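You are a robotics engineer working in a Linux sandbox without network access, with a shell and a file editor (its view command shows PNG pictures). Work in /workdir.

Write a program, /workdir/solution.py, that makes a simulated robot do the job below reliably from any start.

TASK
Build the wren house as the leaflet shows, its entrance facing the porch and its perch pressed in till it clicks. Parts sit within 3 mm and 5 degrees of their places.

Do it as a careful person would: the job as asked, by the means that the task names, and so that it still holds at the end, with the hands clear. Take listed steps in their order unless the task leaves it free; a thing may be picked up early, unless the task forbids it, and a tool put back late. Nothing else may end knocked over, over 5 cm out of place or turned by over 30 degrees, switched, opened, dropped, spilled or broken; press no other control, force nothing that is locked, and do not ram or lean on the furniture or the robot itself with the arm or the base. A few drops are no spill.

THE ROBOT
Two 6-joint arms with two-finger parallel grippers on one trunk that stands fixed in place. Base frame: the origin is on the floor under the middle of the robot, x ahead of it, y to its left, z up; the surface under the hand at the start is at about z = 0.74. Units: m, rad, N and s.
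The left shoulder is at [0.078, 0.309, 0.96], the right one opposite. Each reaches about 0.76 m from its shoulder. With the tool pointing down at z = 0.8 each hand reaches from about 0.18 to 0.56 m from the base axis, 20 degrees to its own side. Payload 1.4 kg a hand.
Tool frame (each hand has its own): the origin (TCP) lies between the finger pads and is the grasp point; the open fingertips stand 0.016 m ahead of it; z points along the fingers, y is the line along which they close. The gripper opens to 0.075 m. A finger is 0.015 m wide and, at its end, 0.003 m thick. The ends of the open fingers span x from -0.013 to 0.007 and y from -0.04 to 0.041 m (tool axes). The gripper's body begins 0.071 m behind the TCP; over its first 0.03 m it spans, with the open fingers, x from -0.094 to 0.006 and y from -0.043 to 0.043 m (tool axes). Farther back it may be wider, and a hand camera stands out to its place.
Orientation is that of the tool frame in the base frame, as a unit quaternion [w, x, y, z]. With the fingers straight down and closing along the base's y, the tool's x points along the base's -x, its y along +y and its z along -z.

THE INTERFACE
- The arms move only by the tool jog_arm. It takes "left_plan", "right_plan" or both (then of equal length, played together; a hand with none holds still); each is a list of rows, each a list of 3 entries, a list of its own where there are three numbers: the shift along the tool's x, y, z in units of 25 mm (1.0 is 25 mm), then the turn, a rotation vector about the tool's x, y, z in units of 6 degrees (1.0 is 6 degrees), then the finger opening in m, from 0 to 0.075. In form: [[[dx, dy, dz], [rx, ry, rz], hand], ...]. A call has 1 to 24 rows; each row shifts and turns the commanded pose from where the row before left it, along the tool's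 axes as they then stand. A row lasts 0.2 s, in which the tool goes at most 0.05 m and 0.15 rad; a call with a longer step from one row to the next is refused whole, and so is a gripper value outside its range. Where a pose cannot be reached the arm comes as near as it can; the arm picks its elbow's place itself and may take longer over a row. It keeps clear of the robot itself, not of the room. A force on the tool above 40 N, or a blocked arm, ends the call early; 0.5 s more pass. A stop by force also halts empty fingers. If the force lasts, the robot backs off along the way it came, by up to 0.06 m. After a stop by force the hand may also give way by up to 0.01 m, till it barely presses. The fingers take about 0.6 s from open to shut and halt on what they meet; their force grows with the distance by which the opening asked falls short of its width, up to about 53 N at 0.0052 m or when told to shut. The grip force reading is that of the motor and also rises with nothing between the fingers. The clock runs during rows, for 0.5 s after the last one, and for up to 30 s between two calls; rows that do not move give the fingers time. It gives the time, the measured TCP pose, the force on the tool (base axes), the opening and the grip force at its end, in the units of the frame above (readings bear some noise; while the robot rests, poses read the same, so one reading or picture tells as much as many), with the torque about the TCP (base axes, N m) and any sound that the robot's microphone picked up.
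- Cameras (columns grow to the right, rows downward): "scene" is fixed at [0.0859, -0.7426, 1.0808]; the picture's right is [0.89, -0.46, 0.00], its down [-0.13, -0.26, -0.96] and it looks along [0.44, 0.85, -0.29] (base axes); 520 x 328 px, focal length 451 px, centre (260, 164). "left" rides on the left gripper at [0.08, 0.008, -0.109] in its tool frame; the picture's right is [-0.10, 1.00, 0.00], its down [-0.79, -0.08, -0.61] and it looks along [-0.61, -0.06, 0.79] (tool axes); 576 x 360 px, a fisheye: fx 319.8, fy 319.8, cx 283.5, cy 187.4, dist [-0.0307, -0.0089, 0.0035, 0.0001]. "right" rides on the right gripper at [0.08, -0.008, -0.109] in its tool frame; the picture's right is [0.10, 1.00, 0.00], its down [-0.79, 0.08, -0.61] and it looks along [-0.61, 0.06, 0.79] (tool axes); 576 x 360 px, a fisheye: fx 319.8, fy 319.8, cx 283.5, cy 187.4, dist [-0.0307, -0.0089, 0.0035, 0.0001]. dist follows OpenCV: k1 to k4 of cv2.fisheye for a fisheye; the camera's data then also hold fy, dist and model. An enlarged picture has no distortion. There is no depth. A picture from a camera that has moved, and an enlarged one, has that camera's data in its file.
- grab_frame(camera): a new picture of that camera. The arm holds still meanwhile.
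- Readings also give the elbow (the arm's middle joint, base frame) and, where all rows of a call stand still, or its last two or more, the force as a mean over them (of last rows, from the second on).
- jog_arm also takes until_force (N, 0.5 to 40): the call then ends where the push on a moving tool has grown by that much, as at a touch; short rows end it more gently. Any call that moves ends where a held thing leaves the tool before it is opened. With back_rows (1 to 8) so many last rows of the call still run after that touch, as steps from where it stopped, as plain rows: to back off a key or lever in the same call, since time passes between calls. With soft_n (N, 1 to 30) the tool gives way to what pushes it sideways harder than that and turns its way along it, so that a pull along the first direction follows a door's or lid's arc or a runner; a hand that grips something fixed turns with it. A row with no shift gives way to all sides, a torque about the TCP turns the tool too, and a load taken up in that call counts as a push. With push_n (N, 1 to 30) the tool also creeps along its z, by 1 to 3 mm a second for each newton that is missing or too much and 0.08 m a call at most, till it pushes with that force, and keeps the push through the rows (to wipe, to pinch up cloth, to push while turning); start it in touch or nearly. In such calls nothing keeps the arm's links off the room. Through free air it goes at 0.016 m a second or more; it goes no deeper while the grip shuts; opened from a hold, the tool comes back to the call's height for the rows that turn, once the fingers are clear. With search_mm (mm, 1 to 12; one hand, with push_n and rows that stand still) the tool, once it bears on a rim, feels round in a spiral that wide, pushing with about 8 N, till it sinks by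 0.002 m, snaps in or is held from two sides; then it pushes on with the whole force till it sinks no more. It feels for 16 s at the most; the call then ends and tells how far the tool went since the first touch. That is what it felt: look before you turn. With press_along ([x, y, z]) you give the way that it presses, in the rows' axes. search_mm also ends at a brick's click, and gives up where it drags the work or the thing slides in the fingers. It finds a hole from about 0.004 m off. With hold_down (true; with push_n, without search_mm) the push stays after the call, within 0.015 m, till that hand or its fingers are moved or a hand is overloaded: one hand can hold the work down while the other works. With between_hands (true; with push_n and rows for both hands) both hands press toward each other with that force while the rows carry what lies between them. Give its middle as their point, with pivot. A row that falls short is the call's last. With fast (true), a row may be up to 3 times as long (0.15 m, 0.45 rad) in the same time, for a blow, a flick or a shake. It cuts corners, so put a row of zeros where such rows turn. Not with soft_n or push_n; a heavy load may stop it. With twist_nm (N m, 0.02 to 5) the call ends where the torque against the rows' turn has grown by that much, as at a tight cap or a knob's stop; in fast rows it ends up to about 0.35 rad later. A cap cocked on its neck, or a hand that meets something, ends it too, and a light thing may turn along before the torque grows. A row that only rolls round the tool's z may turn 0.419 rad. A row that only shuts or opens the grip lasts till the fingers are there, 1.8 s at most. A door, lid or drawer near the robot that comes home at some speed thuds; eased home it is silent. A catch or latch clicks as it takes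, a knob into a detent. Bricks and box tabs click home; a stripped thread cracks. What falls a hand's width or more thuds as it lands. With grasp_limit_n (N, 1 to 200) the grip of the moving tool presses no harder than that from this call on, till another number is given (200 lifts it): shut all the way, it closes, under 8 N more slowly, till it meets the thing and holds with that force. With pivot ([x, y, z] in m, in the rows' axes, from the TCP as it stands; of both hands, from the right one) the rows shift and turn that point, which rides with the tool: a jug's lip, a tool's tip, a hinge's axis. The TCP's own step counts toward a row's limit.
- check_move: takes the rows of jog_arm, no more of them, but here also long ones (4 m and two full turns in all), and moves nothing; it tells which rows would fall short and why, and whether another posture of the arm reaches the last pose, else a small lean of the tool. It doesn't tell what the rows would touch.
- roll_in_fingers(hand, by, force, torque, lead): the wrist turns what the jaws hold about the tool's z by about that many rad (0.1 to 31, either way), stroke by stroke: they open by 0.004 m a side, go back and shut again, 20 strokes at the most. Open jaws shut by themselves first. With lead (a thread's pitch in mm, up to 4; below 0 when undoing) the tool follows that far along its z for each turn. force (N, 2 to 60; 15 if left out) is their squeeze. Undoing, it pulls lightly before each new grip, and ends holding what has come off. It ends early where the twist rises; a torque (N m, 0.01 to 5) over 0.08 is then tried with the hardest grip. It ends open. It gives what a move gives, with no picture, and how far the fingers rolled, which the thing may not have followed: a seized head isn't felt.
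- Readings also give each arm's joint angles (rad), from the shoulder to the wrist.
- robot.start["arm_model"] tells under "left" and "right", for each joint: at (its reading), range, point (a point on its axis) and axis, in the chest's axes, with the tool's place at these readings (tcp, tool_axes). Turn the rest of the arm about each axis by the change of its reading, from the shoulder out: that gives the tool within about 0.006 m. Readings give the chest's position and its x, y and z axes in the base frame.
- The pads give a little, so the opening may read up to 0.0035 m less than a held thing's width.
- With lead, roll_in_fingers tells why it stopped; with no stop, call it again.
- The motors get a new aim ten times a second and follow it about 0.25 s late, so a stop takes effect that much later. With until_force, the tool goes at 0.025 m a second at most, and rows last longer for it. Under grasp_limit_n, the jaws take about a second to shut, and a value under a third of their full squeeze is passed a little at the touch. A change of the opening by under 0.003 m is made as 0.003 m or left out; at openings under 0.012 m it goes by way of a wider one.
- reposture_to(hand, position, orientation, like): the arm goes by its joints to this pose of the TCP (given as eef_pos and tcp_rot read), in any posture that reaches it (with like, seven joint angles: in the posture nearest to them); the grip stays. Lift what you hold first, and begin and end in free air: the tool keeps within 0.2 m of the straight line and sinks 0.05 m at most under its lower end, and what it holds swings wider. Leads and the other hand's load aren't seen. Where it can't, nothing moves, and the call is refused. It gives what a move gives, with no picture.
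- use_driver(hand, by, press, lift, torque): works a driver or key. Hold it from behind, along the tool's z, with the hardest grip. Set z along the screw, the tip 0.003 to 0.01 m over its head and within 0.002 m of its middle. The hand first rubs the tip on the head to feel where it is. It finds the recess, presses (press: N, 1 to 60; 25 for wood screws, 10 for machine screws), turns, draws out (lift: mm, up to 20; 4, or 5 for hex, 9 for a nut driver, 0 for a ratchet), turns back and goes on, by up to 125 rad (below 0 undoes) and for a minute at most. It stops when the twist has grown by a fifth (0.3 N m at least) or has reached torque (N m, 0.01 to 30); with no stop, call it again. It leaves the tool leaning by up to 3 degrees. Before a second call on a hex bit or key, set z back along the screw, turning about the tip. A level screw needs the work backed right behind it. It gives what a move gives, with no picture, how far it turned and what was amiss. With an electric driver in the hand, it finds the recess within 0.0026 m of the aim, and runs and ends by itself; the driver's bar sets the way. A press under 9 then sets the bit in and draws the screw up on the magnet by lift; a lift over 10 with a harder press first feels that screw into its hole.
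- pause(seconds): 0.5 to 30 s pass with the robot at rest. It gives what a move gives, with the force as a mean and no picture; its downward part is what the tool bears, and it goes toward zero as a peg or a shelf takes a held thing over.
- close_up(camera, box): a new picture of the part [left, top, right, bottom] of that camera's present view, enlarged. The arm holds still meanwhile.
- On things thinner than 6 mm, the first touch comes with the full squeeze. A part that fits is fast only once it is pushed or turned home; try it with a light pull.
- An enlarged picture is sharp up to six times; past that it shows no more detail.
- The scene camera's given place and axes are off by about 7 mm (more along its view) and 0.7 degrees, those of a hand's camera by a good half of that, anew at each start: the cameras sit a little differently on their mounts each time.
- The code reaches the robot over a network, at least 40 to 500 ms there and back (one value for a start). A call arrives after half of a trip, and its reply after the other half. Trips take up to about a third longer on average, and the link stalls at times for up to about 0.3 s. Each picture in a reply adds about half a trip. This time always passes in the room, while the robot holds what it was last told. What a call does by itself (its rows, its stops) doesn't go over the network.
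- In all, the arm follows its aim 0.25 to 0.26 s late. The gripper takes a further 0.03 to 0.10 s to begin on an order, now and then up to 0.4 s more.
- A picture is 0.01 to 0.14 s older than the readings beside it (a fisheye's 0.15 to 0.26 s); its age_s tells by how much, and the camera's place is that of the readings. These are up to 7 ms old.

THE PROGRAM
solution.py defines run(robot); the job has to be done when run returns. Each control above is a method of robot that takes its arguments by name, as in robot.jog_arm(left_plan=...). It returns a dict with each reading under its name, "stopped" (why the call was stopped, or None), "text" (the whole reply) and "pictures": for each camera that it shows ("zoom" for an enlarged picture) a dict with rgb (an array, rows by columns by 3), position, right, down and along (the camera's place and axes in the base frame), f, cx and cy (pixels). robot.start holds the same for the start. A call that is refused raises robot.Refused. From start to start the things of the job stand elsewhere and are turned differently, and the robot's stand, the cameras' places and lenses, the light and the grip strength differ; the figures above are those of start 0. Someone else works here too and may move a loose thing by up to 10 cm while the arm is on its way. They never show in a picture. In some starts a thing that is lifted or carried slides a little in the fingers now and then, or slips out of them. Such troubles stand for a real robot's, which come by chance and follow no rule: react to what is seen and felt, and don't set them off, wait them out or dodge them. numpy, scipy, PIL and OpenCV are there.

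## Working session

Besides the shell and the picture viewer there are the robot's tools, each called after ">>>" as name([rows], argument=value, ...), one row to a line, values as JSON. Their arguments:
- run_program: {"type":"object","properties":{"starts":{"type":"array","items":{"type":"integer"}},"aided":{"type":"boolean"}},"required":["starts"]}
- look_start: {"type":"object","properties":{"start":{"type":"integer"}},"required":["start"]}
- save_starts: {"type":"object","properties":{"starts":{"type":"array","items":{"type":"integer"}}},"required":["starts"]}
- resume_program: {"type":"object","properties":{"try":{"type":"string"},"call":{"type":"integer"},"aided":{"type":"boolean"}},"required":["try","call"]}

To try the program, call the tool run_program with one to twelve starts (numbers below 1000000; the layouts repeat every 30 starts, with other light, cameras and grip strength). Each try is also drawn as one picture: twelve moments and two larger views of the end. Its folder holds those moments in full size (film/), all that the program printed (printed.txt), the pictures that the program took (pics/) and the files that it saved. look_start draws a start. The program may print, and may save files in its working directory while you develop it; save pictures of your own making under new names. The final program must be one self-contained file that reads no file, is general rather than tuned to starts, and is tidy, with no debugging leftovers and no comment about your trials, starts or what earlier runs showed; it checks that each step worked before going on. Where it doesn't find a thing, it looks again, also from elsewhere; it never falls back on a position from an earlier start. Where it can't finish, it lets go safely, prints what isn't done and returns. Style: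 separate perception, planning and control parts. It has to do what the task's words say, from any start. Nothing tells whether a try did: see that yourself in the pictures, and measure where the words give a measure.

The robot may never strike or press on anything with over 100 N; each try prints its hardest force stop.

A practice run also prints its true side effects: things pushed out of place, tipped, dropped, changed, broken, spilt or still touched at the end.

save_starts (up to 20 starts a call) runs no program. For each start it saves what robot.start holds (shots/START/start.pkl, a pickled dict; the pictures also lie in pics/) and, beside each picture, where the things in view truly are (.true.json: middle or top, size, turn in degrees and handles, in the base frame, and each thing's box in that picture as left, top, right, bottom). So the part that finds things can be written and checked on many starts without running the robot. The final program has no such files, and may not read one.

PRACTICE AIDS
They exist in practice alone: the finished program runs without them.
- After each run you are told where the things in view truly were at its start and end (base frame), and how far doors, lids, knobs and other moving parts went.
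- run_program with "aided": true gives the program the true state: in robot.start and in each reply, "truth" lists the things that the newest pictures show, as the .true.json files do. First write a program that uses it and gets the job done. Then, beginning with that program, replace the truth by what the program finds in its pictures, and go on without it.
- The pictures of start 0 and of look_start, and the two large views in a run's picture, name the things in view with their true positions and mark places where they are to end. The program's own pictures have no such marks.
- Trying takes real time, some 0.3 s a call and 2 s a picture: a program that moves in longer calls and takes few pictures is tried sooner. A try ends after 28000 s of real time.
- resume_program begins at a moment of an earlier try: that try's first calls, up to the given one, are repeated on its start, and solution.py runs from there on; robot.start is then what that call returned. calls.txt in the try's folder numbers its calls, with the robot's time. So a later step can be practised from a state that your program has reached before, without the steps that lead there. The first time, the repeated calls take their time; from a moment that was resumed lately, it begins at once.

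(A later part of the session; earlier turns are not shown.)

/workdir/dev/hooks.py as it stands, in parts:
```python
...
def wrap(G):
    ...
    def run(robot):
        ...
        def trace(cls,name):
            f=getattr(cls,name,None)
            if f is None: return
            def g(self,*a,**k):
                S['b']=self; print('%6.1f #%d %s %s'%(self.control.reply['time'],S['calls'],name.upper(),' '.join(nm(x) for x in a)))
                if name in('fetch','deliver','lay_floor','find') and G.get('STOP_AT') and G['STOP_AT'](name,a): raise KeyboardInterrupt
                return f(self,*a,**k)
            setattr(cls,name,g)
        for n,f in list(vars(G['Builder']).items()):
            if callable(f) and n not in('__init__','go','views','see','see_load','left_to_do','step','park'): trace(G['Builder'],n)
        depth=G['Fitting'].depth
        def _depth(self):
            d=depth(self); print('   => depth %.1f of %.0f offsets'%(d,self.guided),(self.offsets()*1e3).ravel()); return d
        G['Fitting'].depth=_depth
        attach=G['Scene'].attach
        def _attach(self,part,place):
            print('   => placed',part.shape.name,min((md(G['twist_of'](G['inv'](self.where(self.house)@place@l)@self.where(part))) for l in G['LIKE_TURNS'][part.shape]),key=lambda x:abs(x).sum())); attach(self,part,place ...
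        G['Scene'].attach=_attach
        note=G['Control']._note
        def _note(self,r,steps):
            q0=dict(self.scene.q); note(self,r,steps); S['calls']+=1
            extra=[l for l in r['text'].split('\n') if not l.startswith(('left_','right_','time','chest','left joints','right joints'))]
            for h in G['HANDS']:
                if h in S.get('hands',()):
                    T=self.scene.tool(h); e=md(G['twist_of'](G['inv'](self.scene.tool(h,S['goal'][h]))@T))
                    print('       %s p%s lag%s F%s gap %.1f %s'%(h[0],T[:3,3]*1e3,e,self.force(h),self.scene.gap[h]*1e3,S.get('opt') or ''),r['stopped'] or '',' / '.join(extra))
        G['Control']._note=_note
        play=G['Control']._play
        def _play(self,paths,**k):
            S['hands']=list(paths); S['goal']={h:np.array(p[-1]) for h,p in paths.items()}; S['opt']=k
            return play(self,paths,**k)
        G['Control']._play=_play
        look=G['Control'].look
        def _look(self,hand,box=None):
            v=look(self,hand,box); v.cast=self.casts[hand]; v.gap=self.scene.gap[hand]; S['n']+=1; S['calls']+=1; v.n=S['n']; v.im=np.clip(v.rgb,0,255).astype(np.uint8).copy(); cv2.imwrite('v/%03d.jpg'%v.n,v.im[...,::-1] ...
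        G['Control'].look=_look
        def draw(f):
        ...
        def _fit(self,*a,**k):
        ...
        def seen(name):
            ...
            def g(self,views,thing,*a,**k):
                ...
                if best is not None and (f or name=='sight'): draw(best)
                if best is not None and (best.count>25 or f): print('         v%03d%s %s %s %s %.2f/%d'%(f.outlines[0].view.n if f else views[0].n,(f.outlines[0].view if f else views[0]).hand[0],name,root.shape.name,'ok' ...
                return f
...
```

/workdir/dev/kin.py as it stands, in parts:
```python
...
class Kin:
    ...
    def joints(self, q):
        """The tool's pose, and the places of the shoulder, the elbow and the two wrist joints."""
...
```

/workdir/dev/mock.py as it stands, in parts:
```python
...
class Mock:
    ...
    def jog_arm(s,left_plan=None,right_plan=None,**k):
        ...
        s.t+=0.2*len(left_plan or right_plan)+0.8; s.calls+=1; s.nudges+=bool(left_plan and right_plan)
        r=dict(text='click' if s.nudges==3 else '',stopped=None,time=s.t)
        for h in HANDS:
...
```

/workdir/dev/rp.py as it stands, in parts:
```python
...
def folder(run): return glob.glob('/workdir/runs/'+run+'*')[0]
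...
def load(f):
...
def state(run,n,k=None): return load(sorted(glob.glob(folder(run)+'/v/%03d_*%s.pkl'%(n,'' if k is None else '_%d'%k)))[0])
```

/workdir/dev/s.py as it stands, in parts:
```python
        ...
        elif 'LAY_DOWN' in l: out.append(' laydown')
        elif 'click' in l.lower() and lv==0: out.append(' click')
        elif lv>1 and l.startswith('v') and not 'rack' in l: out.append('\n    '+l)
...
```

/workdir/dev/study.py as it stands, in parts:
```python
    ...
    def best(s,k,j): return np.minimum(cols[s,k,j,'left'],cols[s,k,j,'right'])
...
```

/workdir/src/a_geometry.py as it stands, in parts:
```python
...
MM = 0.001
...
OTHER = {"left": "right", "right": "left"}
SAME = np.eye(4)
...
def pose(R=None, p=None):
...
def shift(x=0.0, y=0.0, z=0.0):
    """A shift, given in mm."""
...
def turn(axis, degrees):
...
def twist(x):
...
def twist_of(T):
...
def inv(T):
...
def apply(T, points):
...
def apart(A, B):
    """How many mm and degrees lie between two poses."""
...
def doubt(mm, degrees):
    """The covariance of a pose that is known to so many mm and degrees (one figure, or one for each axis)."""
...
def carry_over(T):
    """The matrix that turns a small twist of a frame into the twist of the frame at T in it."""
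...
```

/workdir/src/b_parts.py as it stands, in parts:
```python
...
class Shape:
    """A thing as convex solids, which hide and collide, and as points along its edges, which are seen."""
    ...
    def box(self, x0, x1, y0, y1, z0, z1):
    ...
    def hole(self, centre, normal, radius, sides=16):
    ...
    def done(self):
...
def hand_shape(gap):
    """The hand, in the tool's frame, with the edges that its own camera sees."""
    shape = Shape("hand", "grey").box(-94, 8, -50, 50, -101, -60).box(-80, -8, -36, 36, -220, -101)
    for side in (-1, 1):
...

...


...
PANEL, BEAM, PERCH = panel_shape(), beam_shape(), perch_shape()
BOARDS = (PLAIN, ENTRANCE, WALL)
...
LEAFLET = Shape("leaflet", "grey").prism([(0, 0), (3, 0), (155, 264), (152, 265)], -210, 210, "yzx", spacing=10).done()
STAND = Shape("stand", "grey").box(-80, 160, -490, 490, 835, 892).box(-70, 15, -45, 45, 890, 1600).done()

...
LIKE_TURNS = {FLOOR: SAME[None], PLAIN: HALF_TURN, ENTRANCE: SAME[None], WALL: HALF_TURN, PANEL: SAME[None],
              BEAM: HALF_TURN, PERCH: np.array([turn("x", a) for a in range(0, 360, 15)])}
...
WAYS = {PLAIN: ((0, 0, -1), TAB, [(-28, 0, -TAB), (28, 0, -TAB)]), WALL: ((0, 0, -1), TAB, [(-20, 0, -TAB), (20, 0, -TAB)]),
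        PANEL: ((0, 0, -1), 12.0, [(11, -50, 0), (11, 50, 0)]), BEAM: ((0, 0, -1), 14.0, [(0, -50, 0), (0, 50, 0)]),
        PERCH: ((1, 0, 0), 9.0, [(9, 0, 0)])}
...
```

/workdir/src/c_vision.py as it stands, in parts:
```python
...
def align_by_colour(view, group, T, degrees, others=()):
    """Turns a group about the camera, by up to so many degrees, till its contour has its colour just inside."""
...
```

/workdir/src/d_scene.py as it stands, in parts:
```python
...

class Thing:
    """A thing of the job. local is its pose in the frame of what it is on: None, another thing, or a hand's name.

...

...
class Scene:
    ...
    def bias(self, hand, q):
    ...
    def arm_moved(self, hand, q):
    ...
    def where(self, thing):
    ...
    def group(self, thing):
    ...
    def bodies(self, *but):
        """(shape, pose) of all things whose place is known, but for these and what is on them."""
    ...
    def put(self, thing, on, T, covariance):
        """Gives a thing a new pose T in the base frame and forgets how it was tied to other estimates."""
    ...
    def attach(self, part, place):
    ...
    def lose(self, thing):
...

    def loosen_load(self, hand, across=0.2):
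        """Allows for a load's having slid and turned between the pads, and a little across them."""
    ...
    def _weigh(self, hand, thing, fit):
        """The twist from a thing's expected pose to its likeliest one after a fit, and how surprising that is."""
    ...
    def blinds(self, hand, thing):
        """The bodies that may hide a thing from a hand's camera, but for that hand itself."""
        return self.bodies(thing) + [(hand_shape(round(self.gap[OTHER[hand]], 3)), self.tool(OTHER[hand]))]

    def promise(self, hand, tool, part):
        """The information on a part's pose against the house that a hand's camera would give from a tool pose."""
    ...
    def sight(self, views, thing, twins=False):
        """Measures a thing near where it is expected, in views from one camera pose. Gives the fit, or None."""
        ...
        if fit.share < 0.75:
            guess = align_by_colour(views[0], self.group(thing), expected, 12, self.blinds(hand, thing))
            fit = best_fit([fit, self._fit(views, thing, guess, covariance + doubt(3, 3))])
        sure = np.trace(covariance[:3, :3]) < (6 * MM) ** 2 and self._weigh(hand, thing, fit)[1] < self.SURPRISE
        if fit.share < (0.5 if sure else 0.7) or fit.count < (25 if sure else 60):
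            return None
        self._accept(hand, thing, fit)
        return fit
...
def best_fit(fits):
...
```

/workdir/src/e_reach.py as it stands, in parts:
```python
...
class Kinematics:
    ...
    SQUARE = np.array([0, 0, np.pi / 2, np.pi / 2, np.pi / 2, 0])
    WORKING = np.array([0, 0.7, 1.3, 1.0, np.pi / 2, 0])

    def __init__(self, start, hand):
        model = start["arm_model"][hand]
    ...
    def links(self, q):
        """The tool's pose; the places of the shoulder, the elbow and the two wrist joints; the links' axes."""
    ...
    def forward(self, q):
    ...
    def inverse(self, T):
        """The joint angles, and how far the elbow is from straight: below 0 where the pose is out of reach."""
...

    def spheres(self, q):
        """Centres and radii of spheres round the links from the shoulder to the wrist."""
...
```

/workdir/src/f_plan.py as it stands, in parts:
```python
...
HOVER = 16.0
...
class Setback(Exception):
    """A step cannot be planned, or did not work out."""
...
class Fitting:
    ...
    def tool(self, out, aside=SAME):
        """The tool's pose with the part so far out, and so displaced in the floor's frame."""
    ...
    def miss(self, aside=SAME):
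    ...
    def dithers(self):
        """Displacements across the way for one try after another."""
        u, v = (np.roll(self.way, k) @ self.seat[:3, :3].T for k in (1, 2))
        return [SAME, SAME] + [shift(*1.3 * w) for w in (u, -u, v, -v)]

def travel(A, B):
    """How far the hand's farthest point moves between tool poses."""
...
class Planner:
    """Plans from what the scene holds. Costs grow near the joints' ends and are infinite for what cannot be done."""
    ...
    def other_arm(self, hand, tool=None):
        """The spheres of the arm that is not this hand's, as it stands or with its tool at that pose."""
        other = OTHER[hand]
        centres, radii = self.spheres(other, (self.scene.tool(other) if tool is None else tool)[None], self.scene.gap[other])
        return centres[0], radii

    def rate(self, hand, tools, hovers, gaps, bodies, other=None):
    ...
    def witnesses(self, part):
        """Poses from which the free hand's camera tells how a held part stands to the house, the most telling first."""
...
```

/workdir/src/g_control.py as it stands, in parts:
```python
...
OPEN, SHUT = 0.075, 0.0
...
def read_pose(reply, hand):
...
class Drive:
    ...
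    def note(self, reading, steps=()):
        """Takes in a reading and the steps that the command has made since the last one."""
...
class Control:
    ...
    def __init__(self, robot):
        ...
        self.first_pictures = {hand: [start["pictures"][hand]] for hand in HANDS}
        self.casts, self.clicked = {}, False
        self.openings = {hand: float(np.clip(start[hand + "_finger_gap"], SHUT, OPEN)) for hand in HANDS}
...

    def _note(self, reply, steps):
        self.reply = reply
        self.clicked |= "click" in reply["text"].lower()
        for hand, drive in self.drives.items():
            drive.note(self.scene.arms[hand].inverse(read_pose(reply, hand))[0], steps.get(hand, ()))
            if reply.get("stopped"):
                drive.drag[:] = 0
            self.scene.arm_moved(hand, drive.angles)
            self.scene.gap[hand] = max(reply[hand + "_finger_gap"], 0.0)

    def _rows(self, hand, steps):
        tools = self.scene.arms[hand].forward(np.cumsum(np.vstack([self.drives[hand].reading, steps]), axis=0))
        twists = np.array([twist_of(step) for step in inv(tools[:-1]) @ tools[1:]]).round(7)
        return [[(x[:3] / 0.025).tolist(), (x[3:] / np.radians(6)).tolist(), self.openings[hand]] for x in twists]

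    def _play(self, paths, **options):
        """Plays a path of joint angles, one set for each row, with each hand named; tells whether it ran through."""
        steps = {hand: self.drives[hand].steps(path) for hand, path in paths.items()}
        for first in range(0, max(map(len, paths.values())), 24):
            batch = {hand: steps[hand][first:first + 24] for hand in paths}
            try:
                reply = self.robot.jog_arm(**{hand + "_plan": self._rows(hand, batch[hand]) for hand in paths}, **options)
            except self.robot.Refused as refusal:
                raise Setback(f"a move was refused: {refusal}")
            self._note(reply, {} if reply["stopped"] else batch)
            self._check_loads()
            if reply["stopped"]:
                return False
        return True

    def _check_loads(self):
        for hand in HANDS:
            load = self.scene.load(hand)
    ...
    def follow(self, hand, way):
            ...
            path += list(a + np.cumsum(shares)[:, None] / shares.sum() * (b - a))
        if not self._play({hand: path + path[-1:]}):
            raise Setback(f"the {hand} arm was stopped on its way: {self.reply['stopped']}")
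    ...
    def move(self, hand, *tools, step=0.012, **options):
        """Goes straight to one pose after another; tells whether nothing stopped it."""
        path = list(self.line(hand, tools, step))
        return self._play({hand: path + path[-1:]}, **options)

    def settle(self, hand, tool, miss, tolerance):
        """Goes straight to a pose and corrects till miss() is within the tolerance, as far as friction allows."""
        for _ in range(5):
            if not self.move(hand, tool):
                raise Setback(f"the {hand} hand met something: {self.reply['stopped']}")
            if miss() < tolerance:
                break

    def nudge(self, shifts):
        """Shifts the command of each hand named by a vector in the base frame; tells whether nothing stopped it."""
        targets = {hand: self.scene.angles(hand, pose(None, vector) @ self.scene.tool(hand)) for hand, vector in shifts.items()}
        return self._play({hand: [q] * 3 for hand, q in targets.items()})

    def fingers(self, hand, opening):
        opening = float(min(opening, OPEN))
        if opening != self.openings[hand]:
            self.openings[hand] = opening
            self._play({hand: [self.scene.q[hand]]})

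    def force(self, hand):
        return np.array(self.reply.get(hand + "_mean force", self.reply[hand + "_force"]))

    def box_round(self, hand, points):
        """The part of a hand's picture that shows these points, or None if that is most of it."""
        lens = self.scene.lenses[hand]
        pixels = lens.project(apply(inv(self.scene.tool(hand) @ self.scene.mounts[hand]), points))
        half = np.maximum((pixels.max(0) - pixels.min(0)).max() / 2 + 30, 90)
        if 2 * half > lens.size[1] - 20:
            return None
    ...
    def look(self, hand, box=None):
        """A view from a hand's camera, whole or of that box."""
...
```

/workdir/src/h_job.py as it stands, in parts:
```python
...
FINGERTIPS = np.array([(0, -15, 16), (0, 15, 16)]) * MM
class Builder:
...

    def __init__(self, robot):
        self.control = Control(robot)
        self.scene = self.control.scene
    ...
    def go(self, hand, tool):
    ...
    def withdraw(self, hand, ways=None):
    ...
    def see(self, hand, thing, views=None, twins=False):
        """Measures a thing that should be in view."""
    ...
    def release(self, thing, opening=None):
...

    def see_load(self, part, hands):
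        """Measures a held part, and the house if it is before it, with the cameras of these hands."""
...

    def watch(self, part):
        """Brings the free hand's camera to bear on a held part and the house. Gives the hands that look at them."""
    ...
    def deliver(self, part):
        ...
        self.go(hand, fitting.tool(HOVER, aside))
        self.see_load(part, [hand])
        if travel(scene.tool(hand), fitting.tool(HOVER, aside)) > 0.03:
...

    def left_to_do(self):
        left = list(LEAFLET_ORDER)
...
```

View /tmp/m.png

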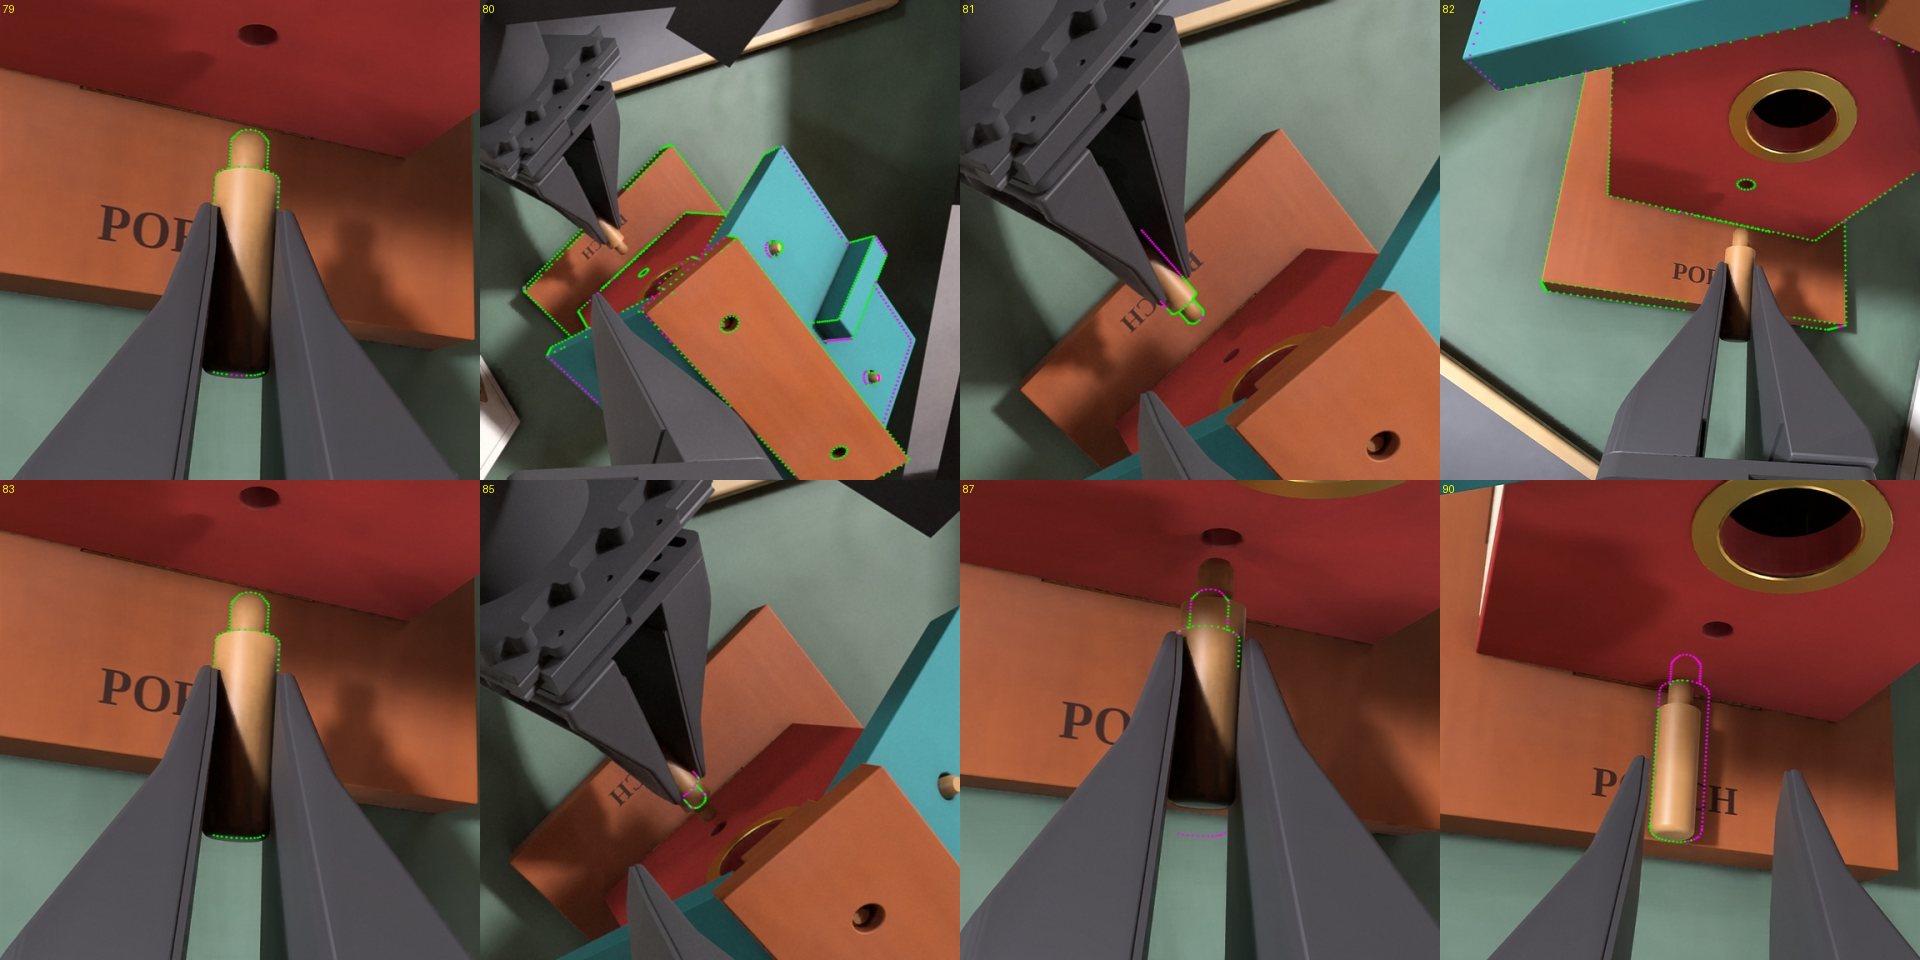

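```bash
cd /workdir/src; python - <<'EOF'
def sub(f,a,b):
    s=open(f).read(); assert s.count(a)==1,(f,a,s.count(a)); open(f,'w').write(s.replace(a,b))
sub('b_parts.py','.box(-94, 8, -50, 50, -101, -60).box(-80, -8, -36, 36, -220, -101)','.box(-94, 8, -50, 50, -101, -60)')
sub('b_parts.py','''STAND = Shape(''','''WRIST = Shape("wrist", "grey").box(-86, -2, -42, 42, -260, -101).box(-2, 108, -27, 27, -138, -92).done()
FOREARM = Shape("forearm", "grey").box(-280, 40, -42, 42, -42, 42).done()
STAND = Shape(''')
sub('d_scene.py','''        return self.bodies(thing) + [(hand_shape(round(self.gap[OTHER[hand]], 3)), self.tool(OTHER[hand]))]
''','''        other = OTHER[hand]
        tool, (_, joints, axes) = self.tool(other), self.arms[other].links(self.q[other] + self.bias(other, self.q[other]))
        return self.bodies(thing) + [(hand_shape(round(self.gap[other], 3)), tool), (WRIST, tool), (FOREARM, pose(axes[1], joints[2]))]
''')
sub('d_scene.py','''            guess = align_by_colour(views[0], self.group(thing), expected, 12, self.blinds(hand, thing))
            fit = best_fit([fit, self._fit(views, thing, guess, covariance + doubt(3, 3))])
        sure = np.trace(covariance[:3, :3]) < (6 * MM) ** 2 and self._weigh(hand, thing, fit)[1] < self.SURPRISE
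        if fit.share < (0.5 if sure else 0.7) or fit.count < (25 if sure else 60):
            return None
''','''            guesses = [align_by_colour(views[0], self.group(thing), expected, 12, self.blinds(hand, thing))]
            guesses += [self.tool(thing.on) @ slip @ thing.local for slip in SLIPS if thing.held and fit.share < 0.6]
            other = best_fit(self._fit(views, thing, guess, covariance + doubt(3, 3)) for guess in guesses)
            fit = best_fit([fit, other]) if other.share > fit.share + 0.1 else fit
        vague = np.trace(covariance[:3, :3]) > (6 * MM) ** 2 and not thing.held
        oddness = 1 if vague else np.clip(self._weigh(hand, thing, fit)[1] / 15 - 1, 0, 1)
        if fit.share < 0.45 + oddness * (0.15 if fit.count > 150 else 0.3) or fit.count < 25 + 20 * oddness:
            return None
''')
sub('d_scene.py','''class Thing:''','''SLIPS = [shift(z=11 + slid) @ turn("y", turned) @ shift(z=-11) for slid in (0, 8) for turned in (-24, -12, 0, 12, 24)][:2:1]


class Thing:''')
s=open('d_scene.py').read().replace("for turned in (-24, -12, 0, 12, 24)][:2:1]","for turned in (-24, -10, 10, 24)]"); open('d_scene.py','w').write(s)
sub('d_scene.py','''    def loosen_load(self, hand, across=0.2):''','''    def loosen_house(self, mm):
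        """Allows for the house's having been pushed by about so many mm."""
        self.covariance[np.ix_(self.house.rows, self.house.rows)] += doubt((mm, mm, 0), (0, 0, mm / 2))

    def loosen_load(self, hand, across=0.2):''')
sub('e_reach.py','''    def spheres(self, q):''','''    def give(self, q, point, force):
        """The offsets of the joints' commands with which a point, given in the tool's frame, pushes with that force."""
        places = apply(self.forward(q + 1e-6 * np.eye(7, 6)), [point])[:, 0]
        return self.SOFTNESS * ((places[:6] - places[6]) @ force) / 1e-6

    def spheres(self, q):''')
sub('e_reach.py','''    WORKING = np.array([0, 0.7, 1.3, 1.0, np.pi / 2, 0])
''','''    WORKING = np.array([0, 0.7, 1.3, 1.0, np.pi / 2, 0])
    SOFTNESS = np.radians([0.3, 0.33, 0.38, 5.6, 5.6, 5.6])  # per N m
''')
s=open('g_control.py').read()
a=s.index('    def _note('); b=s.index('    def _check_loads(')
s=s[:a]+'''    def _note(self, reply, steps):
        self.reply = reply
        for hand, drive in self.drives.items():
            drive.note(self.scene.arms[hand].inverse(read_pose(reply, hand))[0], steps.get(hand, ()))
            if reply.get("stopped"):
                drive.drag[:] = 0
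            self.scene.arm_moved(hand, drive.angles)
            self.scene.gap[hand] = max(reply[hand + "_finger_gap"], 0.0)

    def _jog(self, commands, **options):
        """One call, which takes the command of each hand named from the first of its joint angles through the others."""
        plans = {}
        for hand, angles in commands.items():
            tools = self.scene.arms[hand].forward(angles)
            twists = np.array([twist_of(step) for step in inv(tools[:-1]) @ tools[1:]]).round(7)
            plans[hand + "_plan"] = [[(x[:3] / 0.025).tolist(), (x[3:] / np.radians(6)).tolist(), self.openings[hand]] for x in twists]
        try:
            reply = self.robot.jog_arm(**plans, **options)
        except self.robot.Refused as refusal:
            raise Setback(f"a move was refused: {refusal}")
        self._note(reply, {} if reply["stopped"] else {hand: np.diff(angles, axis=0) for hand, angles in commands.items()})
        self._check_loads()
        return not reply["stopped"]

    def _play(self, hand, path, **options):
        """Takes an arm along a path of joint angles, one set for each row; tells whether it ran through."""
        drive = self.drives[hand]
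        steps = drive.steps(path)
        return all(self._jog({hand: np.cumsum(np.vstack([drive.reading, steps[first:first + 24]]), axis=0)}, **options)
                   for first in range(0, len(steps), 24))

'''+s[b:]
s=s.replace("self._play({hand: path + path[-1:]})","self._play(hand, path + path[-1:])").replace("self._play({hand: path + path[-1:]}, **options)","self._play(hand, path + path[-1:], **options)")
s=s.replace("self._play({hand: [self.scene.q[hand]]})","self._play(hand, [self.scene.q[hand]])")
a=s.index('    def settle('); b=s.index('    def fingers(')
s=s[:a]+'''    def settle(self, hand, tool, miss, tolerance):
        """Goes straight to a pose and corrects till miss() is within the tolerance, or nearly so after some tries."""
        for count in range(10):
            if not self.move(hand, tool):
                raise Setback(f"the {hand} hand met something: {self.reply['stopped']}")
            if miss() < tolerance * (1 + count ** 2 / 30):
                break

    def squeeze(self, pushes):
        """Each hand named pushes at a point of its tool's frame in a direction, harder and harder till a snap is
        heard, and eases off again. Tells whether it was heard."""
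        rests = {hand: self.drives[hand].reading for hand in pushes}
        gives = {hand: self.scene.arms[hand].give(rests[hand], *push) for hand, push in pushes.items()}

        def ramp(newtons, to):
            forces = np.r_[np.linspace(newtons, to, 2 + abs(to - newtons) // 3), to, to]
            return self._jog({hand: rests[hand] + np.outer(forces, gives[hand]) for hand in pushes})

        for newtons, to in zip(self.PUSHES, self.PUSHES[1:]):
            ran = ramp(newtons, to)
            heard = any(sound in self.reply["text"] for sound in ("snap", "click"))
            if heard or not ran:
                break
        if ran:
            ramp(to, 0)
        return heard

'''+s[b:]
s=s.replace('''    def __init__(self, robot):
        self.robot, start''','''    PUSHES = (0, 12, 18, 24, 30, 35)

    def __init__(self, robot):
        self.robot, start''').replace("self.casts, self.clicked = {}, False","self.casts = {}")
open('g_control.py','w').write(s)

s=open('h_job.py').read()
a=s.index('    def see_load('); b=s.index('    def watch(')
s=s[:a]+'''    def see_at_house(self, part, hands):
        """Measures the house and a part at it with the cameras of these hands; tells whether the part was seen."""
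        scene, seen = self.scene, {scene_thing: False for scene_thing in (self.scene.house, part)}
        if part.held:
            scene.loosen_load(part.on)
        for hand in hands:
            views = self.views(hand, scene.house, part)
            seen[scene.house] |= scene.sight(views, scene.house) is not None
            if part.shape is PERCH:
                views = self.views(hand, part)
                scene.loosen_house(0.5)
                scene.sight(views, scene.house)
            seen[part] |= scene.sight(views, part) is not None
        if not seen[scene.house]:
            self.see(hands[-1], scene.house)
        return seen[part]

'''+s[b:]
s=s.replace("{scene_thing: False for scene_thing in (self.scene.house, part)}","dict.fromkeys((self.scene.house, part), False)")
a=s.index('        self.see_load(part, [hand])'); b=s.index('    def left_to_do(')
s=s[:a]+'''        seen = self.see_at_house(part, [hand])
        if travel(scene.tool(hand), fitting.tool(HOVER, aside)) > 0.03:
            return
        hands = self.watch(part)
        if not self.see_at_house(part, hands) and not seen:
            raise Setback(f"the {shape.name} is not seen in the hand")
        control.move(hand, fitting.tool(10, aside), fitting.tool(5, twist(twist_of(aside) / 4)))
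        self.insert(fitting, hands)
        if shape is PERCH:
            self.press_perch(fitting)
        self.release(part)
        self.withdraw(hand)
        self.check(part, seat, [hand] if shape is PERCH else hands)

    def insert(self, fitting, hands):
        """Brings a part from just before its place into it, or the perch's tip into its hole."""
        scene, control, part, hand = self.scene, self.control, fitting.part, fitting.part.on
        depth = fitting.guided if part.shape is not PERCH else 4
        for dither in fitting.dithers():
            self.see_at_house(part, hands)
            control.settle(hand, fitting.tool(2, dither), lambda: fitting.miss(dither), 0.0007)
            control.move(hand, fitting.tool(-depth - 2, dither), step=0.003, until_force=10)
            scene.loosen_house(1 if part.shape is BEAM or part.shape in BOARDS else 3)
            if part.shape is PERCH:
                self.see_at_house(part, hands)
            if fitting.depth() > depth - 2.5:
                return
            control.move(hand, fitting.tool(5))
        raise Setback(f"the {part.shape.name} does not go in")

    def press_perch(self, fitting):
        """Backs the house with the free hand and presses the perch home."""
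        scene, control, perch = self.scene, self.control, fitting.part
        hand, backer = perch.on, OTHER[perch.on]
        control.fingers(backer, SHUT)
        backing = self.planner.backing(hand, scene.tool(hand))
        self.go(backer, scene.where(scene.house) @ shift(y=25) @ backing)
        scene.sight([control.look(backer)], scene.house)
        control.move(backer, scene.where(scene.house) @ shift(y=4) @ backing)
        control.move(backer, scene.where(scene.house) @ backing, step=0.002)
        along = scene.where(scene.house)[:3, 1]
        home = control.squeeze({hand: (perch.local[:3, 3], along), backer: (FINGERTIPS.mean(0), -along)})
        scene.loosen_house(3)
        self.withdraw(backer)
        if not home:
            control.move(hand, fitting.tool(8), step=0.003)
            scene.loosen_house(6)
            raise Setback("the perch does not click")

    def check(self, part, seat, hands):
        """Looks whether a part that was let go sits in its place."""
        scene = self.scene
        scene.put(part, None, scene.where(scene.house) @ seat, doubt(2, 2))
        if not self.see_at_house(part, hands):
            scene.lose(part)
            raise Setback(f"the {part.shape.name} is not seen in its place")
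        mm, degrees = min((apart(scene.where(scene.house) @ seat @ like, scene.where(part)) for like in LIKE_TURNS[part.shape]), key=sum)
        if mm > 2.5 or degrees > 4 and part.shape is not PERCH:
            raise Setback(f"the {part.shape.name} sits {mm:.1f} mm and {degrees:.1f} degrees off its place")
        scene.attach(part, seat)

'''+s[b:]
open('h_job.py','w').write(s)
sub('f_plan.py','''        return [SAME, SAME] + [shift(*1.3 * w) for w in (u, -u, v, -v)]''','''        return [SAME, SAME] + [shift(*w) for w in (u + v, -u - v, u - v, v - u, 2.2 * u, -2.2 * u, 2.2 * v, -2.2 * v)]''')
EOF
cd ../dev; python - <<'EOF'
s=open('hooks.py').read()
a=s.index("        play=G['Control']._play"); b=s.index("        look=G['Control'].look")
s=s[:a]+'''        jog=G['Control']._jog
        def _jog(self,commands,**k):
            S['hands']=list(commands); S['opt']='U' if k else ''
            if len(commands)>1: S['goal']={h:self.scene.q[h] for h in commands}
            return jog(self,commands,**k)
        G['Control']._jog=_jog
        play=G['Control']._play
        def _play(self,hand,path,**k):
            S['goal']={hand:np.array(path[-1])}
            return play(self,hand,path,**k)
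        G['Control']._play=_play
        weigh=G['Scene']._accept
        def _accept(self,hand,thing,fit):
            S['odd']=-1 if thing.missing else self._weigh(hand,thing,fit)[1]; return weigh(self,hand,thing,fit)
        G['Scene']._accept=_accept
'''+s[b:]
s=s.replace("'ok' if f else 'FAIL',best.share,best.count),d)","'ok' if f else 'FAIL',best.share,best.count),d,'s%.0f'%S.get('odd',0) if f else '')")
s=s.replace("r['stopped'] or '',' / '.join(extra))","(r['stopped'] or '')[:70],' / '.join(e for e in extra if not e.startswith('stopped')))")
s=s.replace("'see','see_load',","'see','see_at_house',")
open('hooks.py','w').write(s)
s=open('s.py').read().replace("elif 'click' in l.lower() and lv==0: out.append(' click')","elif 'heard' in l and l[0]!='l' or 'heard' in l and 'snap' not in l: out.append(' <'+l[l.index('heard')+7:]+'>')"); open('s.py','w').write(s)
s=open('mock.py').read().replace("text='click' if s.nudges==3","text='snap' if s.nudges==3"); open('mock.py','w').write(s)
EOF
cat > t_x.py <<'EOF'
from rp import *
sc,views,th,D=state('019_start61',23,5) if glob.glob(folder('019_start61')+'/v/023_*_5.pkl') else state('019_start61',23)
pl=Planner(sc); part=sc.load('left'); sc.gap['right']=0.075
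t=time.time(); way,_,leads=WAYS[part.shape]; leads=np.array(leads)*MM; pt=apply(sc.where(part),leads.mean(0)); print(pt)
known=np.linalg.inv(doubt(2,1.5))+0.3*sc.promise('left',sc.tool('left'),part); across=np.eye(3)-np.outer(way,way)
def sd(I):
    C=np.linalg.inv(I); return np.sqrt(np.diag(carry_over(pose(None,leads[0]))[:3]@C@carry_over(pose(None,leads[0]))[:3].T))*1e3
print('own',sd(known))
for T in pl.witnesses(part): print(((T@sc.mounts['right'])[:3,3]-pt)*1e3,sd(known+sc.promise('right',T,part)))
print(time.time()-t)
EOF
python t_x.py; python mock.py 13
```

```text
[0.31 0.04 0.78]
own [1.18 0.58 1.14]
[-194.83 -201.19  209.92] [0.68 0.3  0.52]
[-148.49  -43.63  401.18] [0.56 0.45 0.89]
[  94.38 -330.88  257.9 ] [0.78 0.55 0.57]
[-166.73 -220.74  329.2 ] [1.01 0.31 0.72]
[ -76.35 -275.13  321.51] [0.95 0.48 0.73]
[ -51.63 -283.61  198.49] [1.14 0.58 1.09]
0.09071183204650879
13 left [] sim 437 calls 230 pics 93 cpu 23
```

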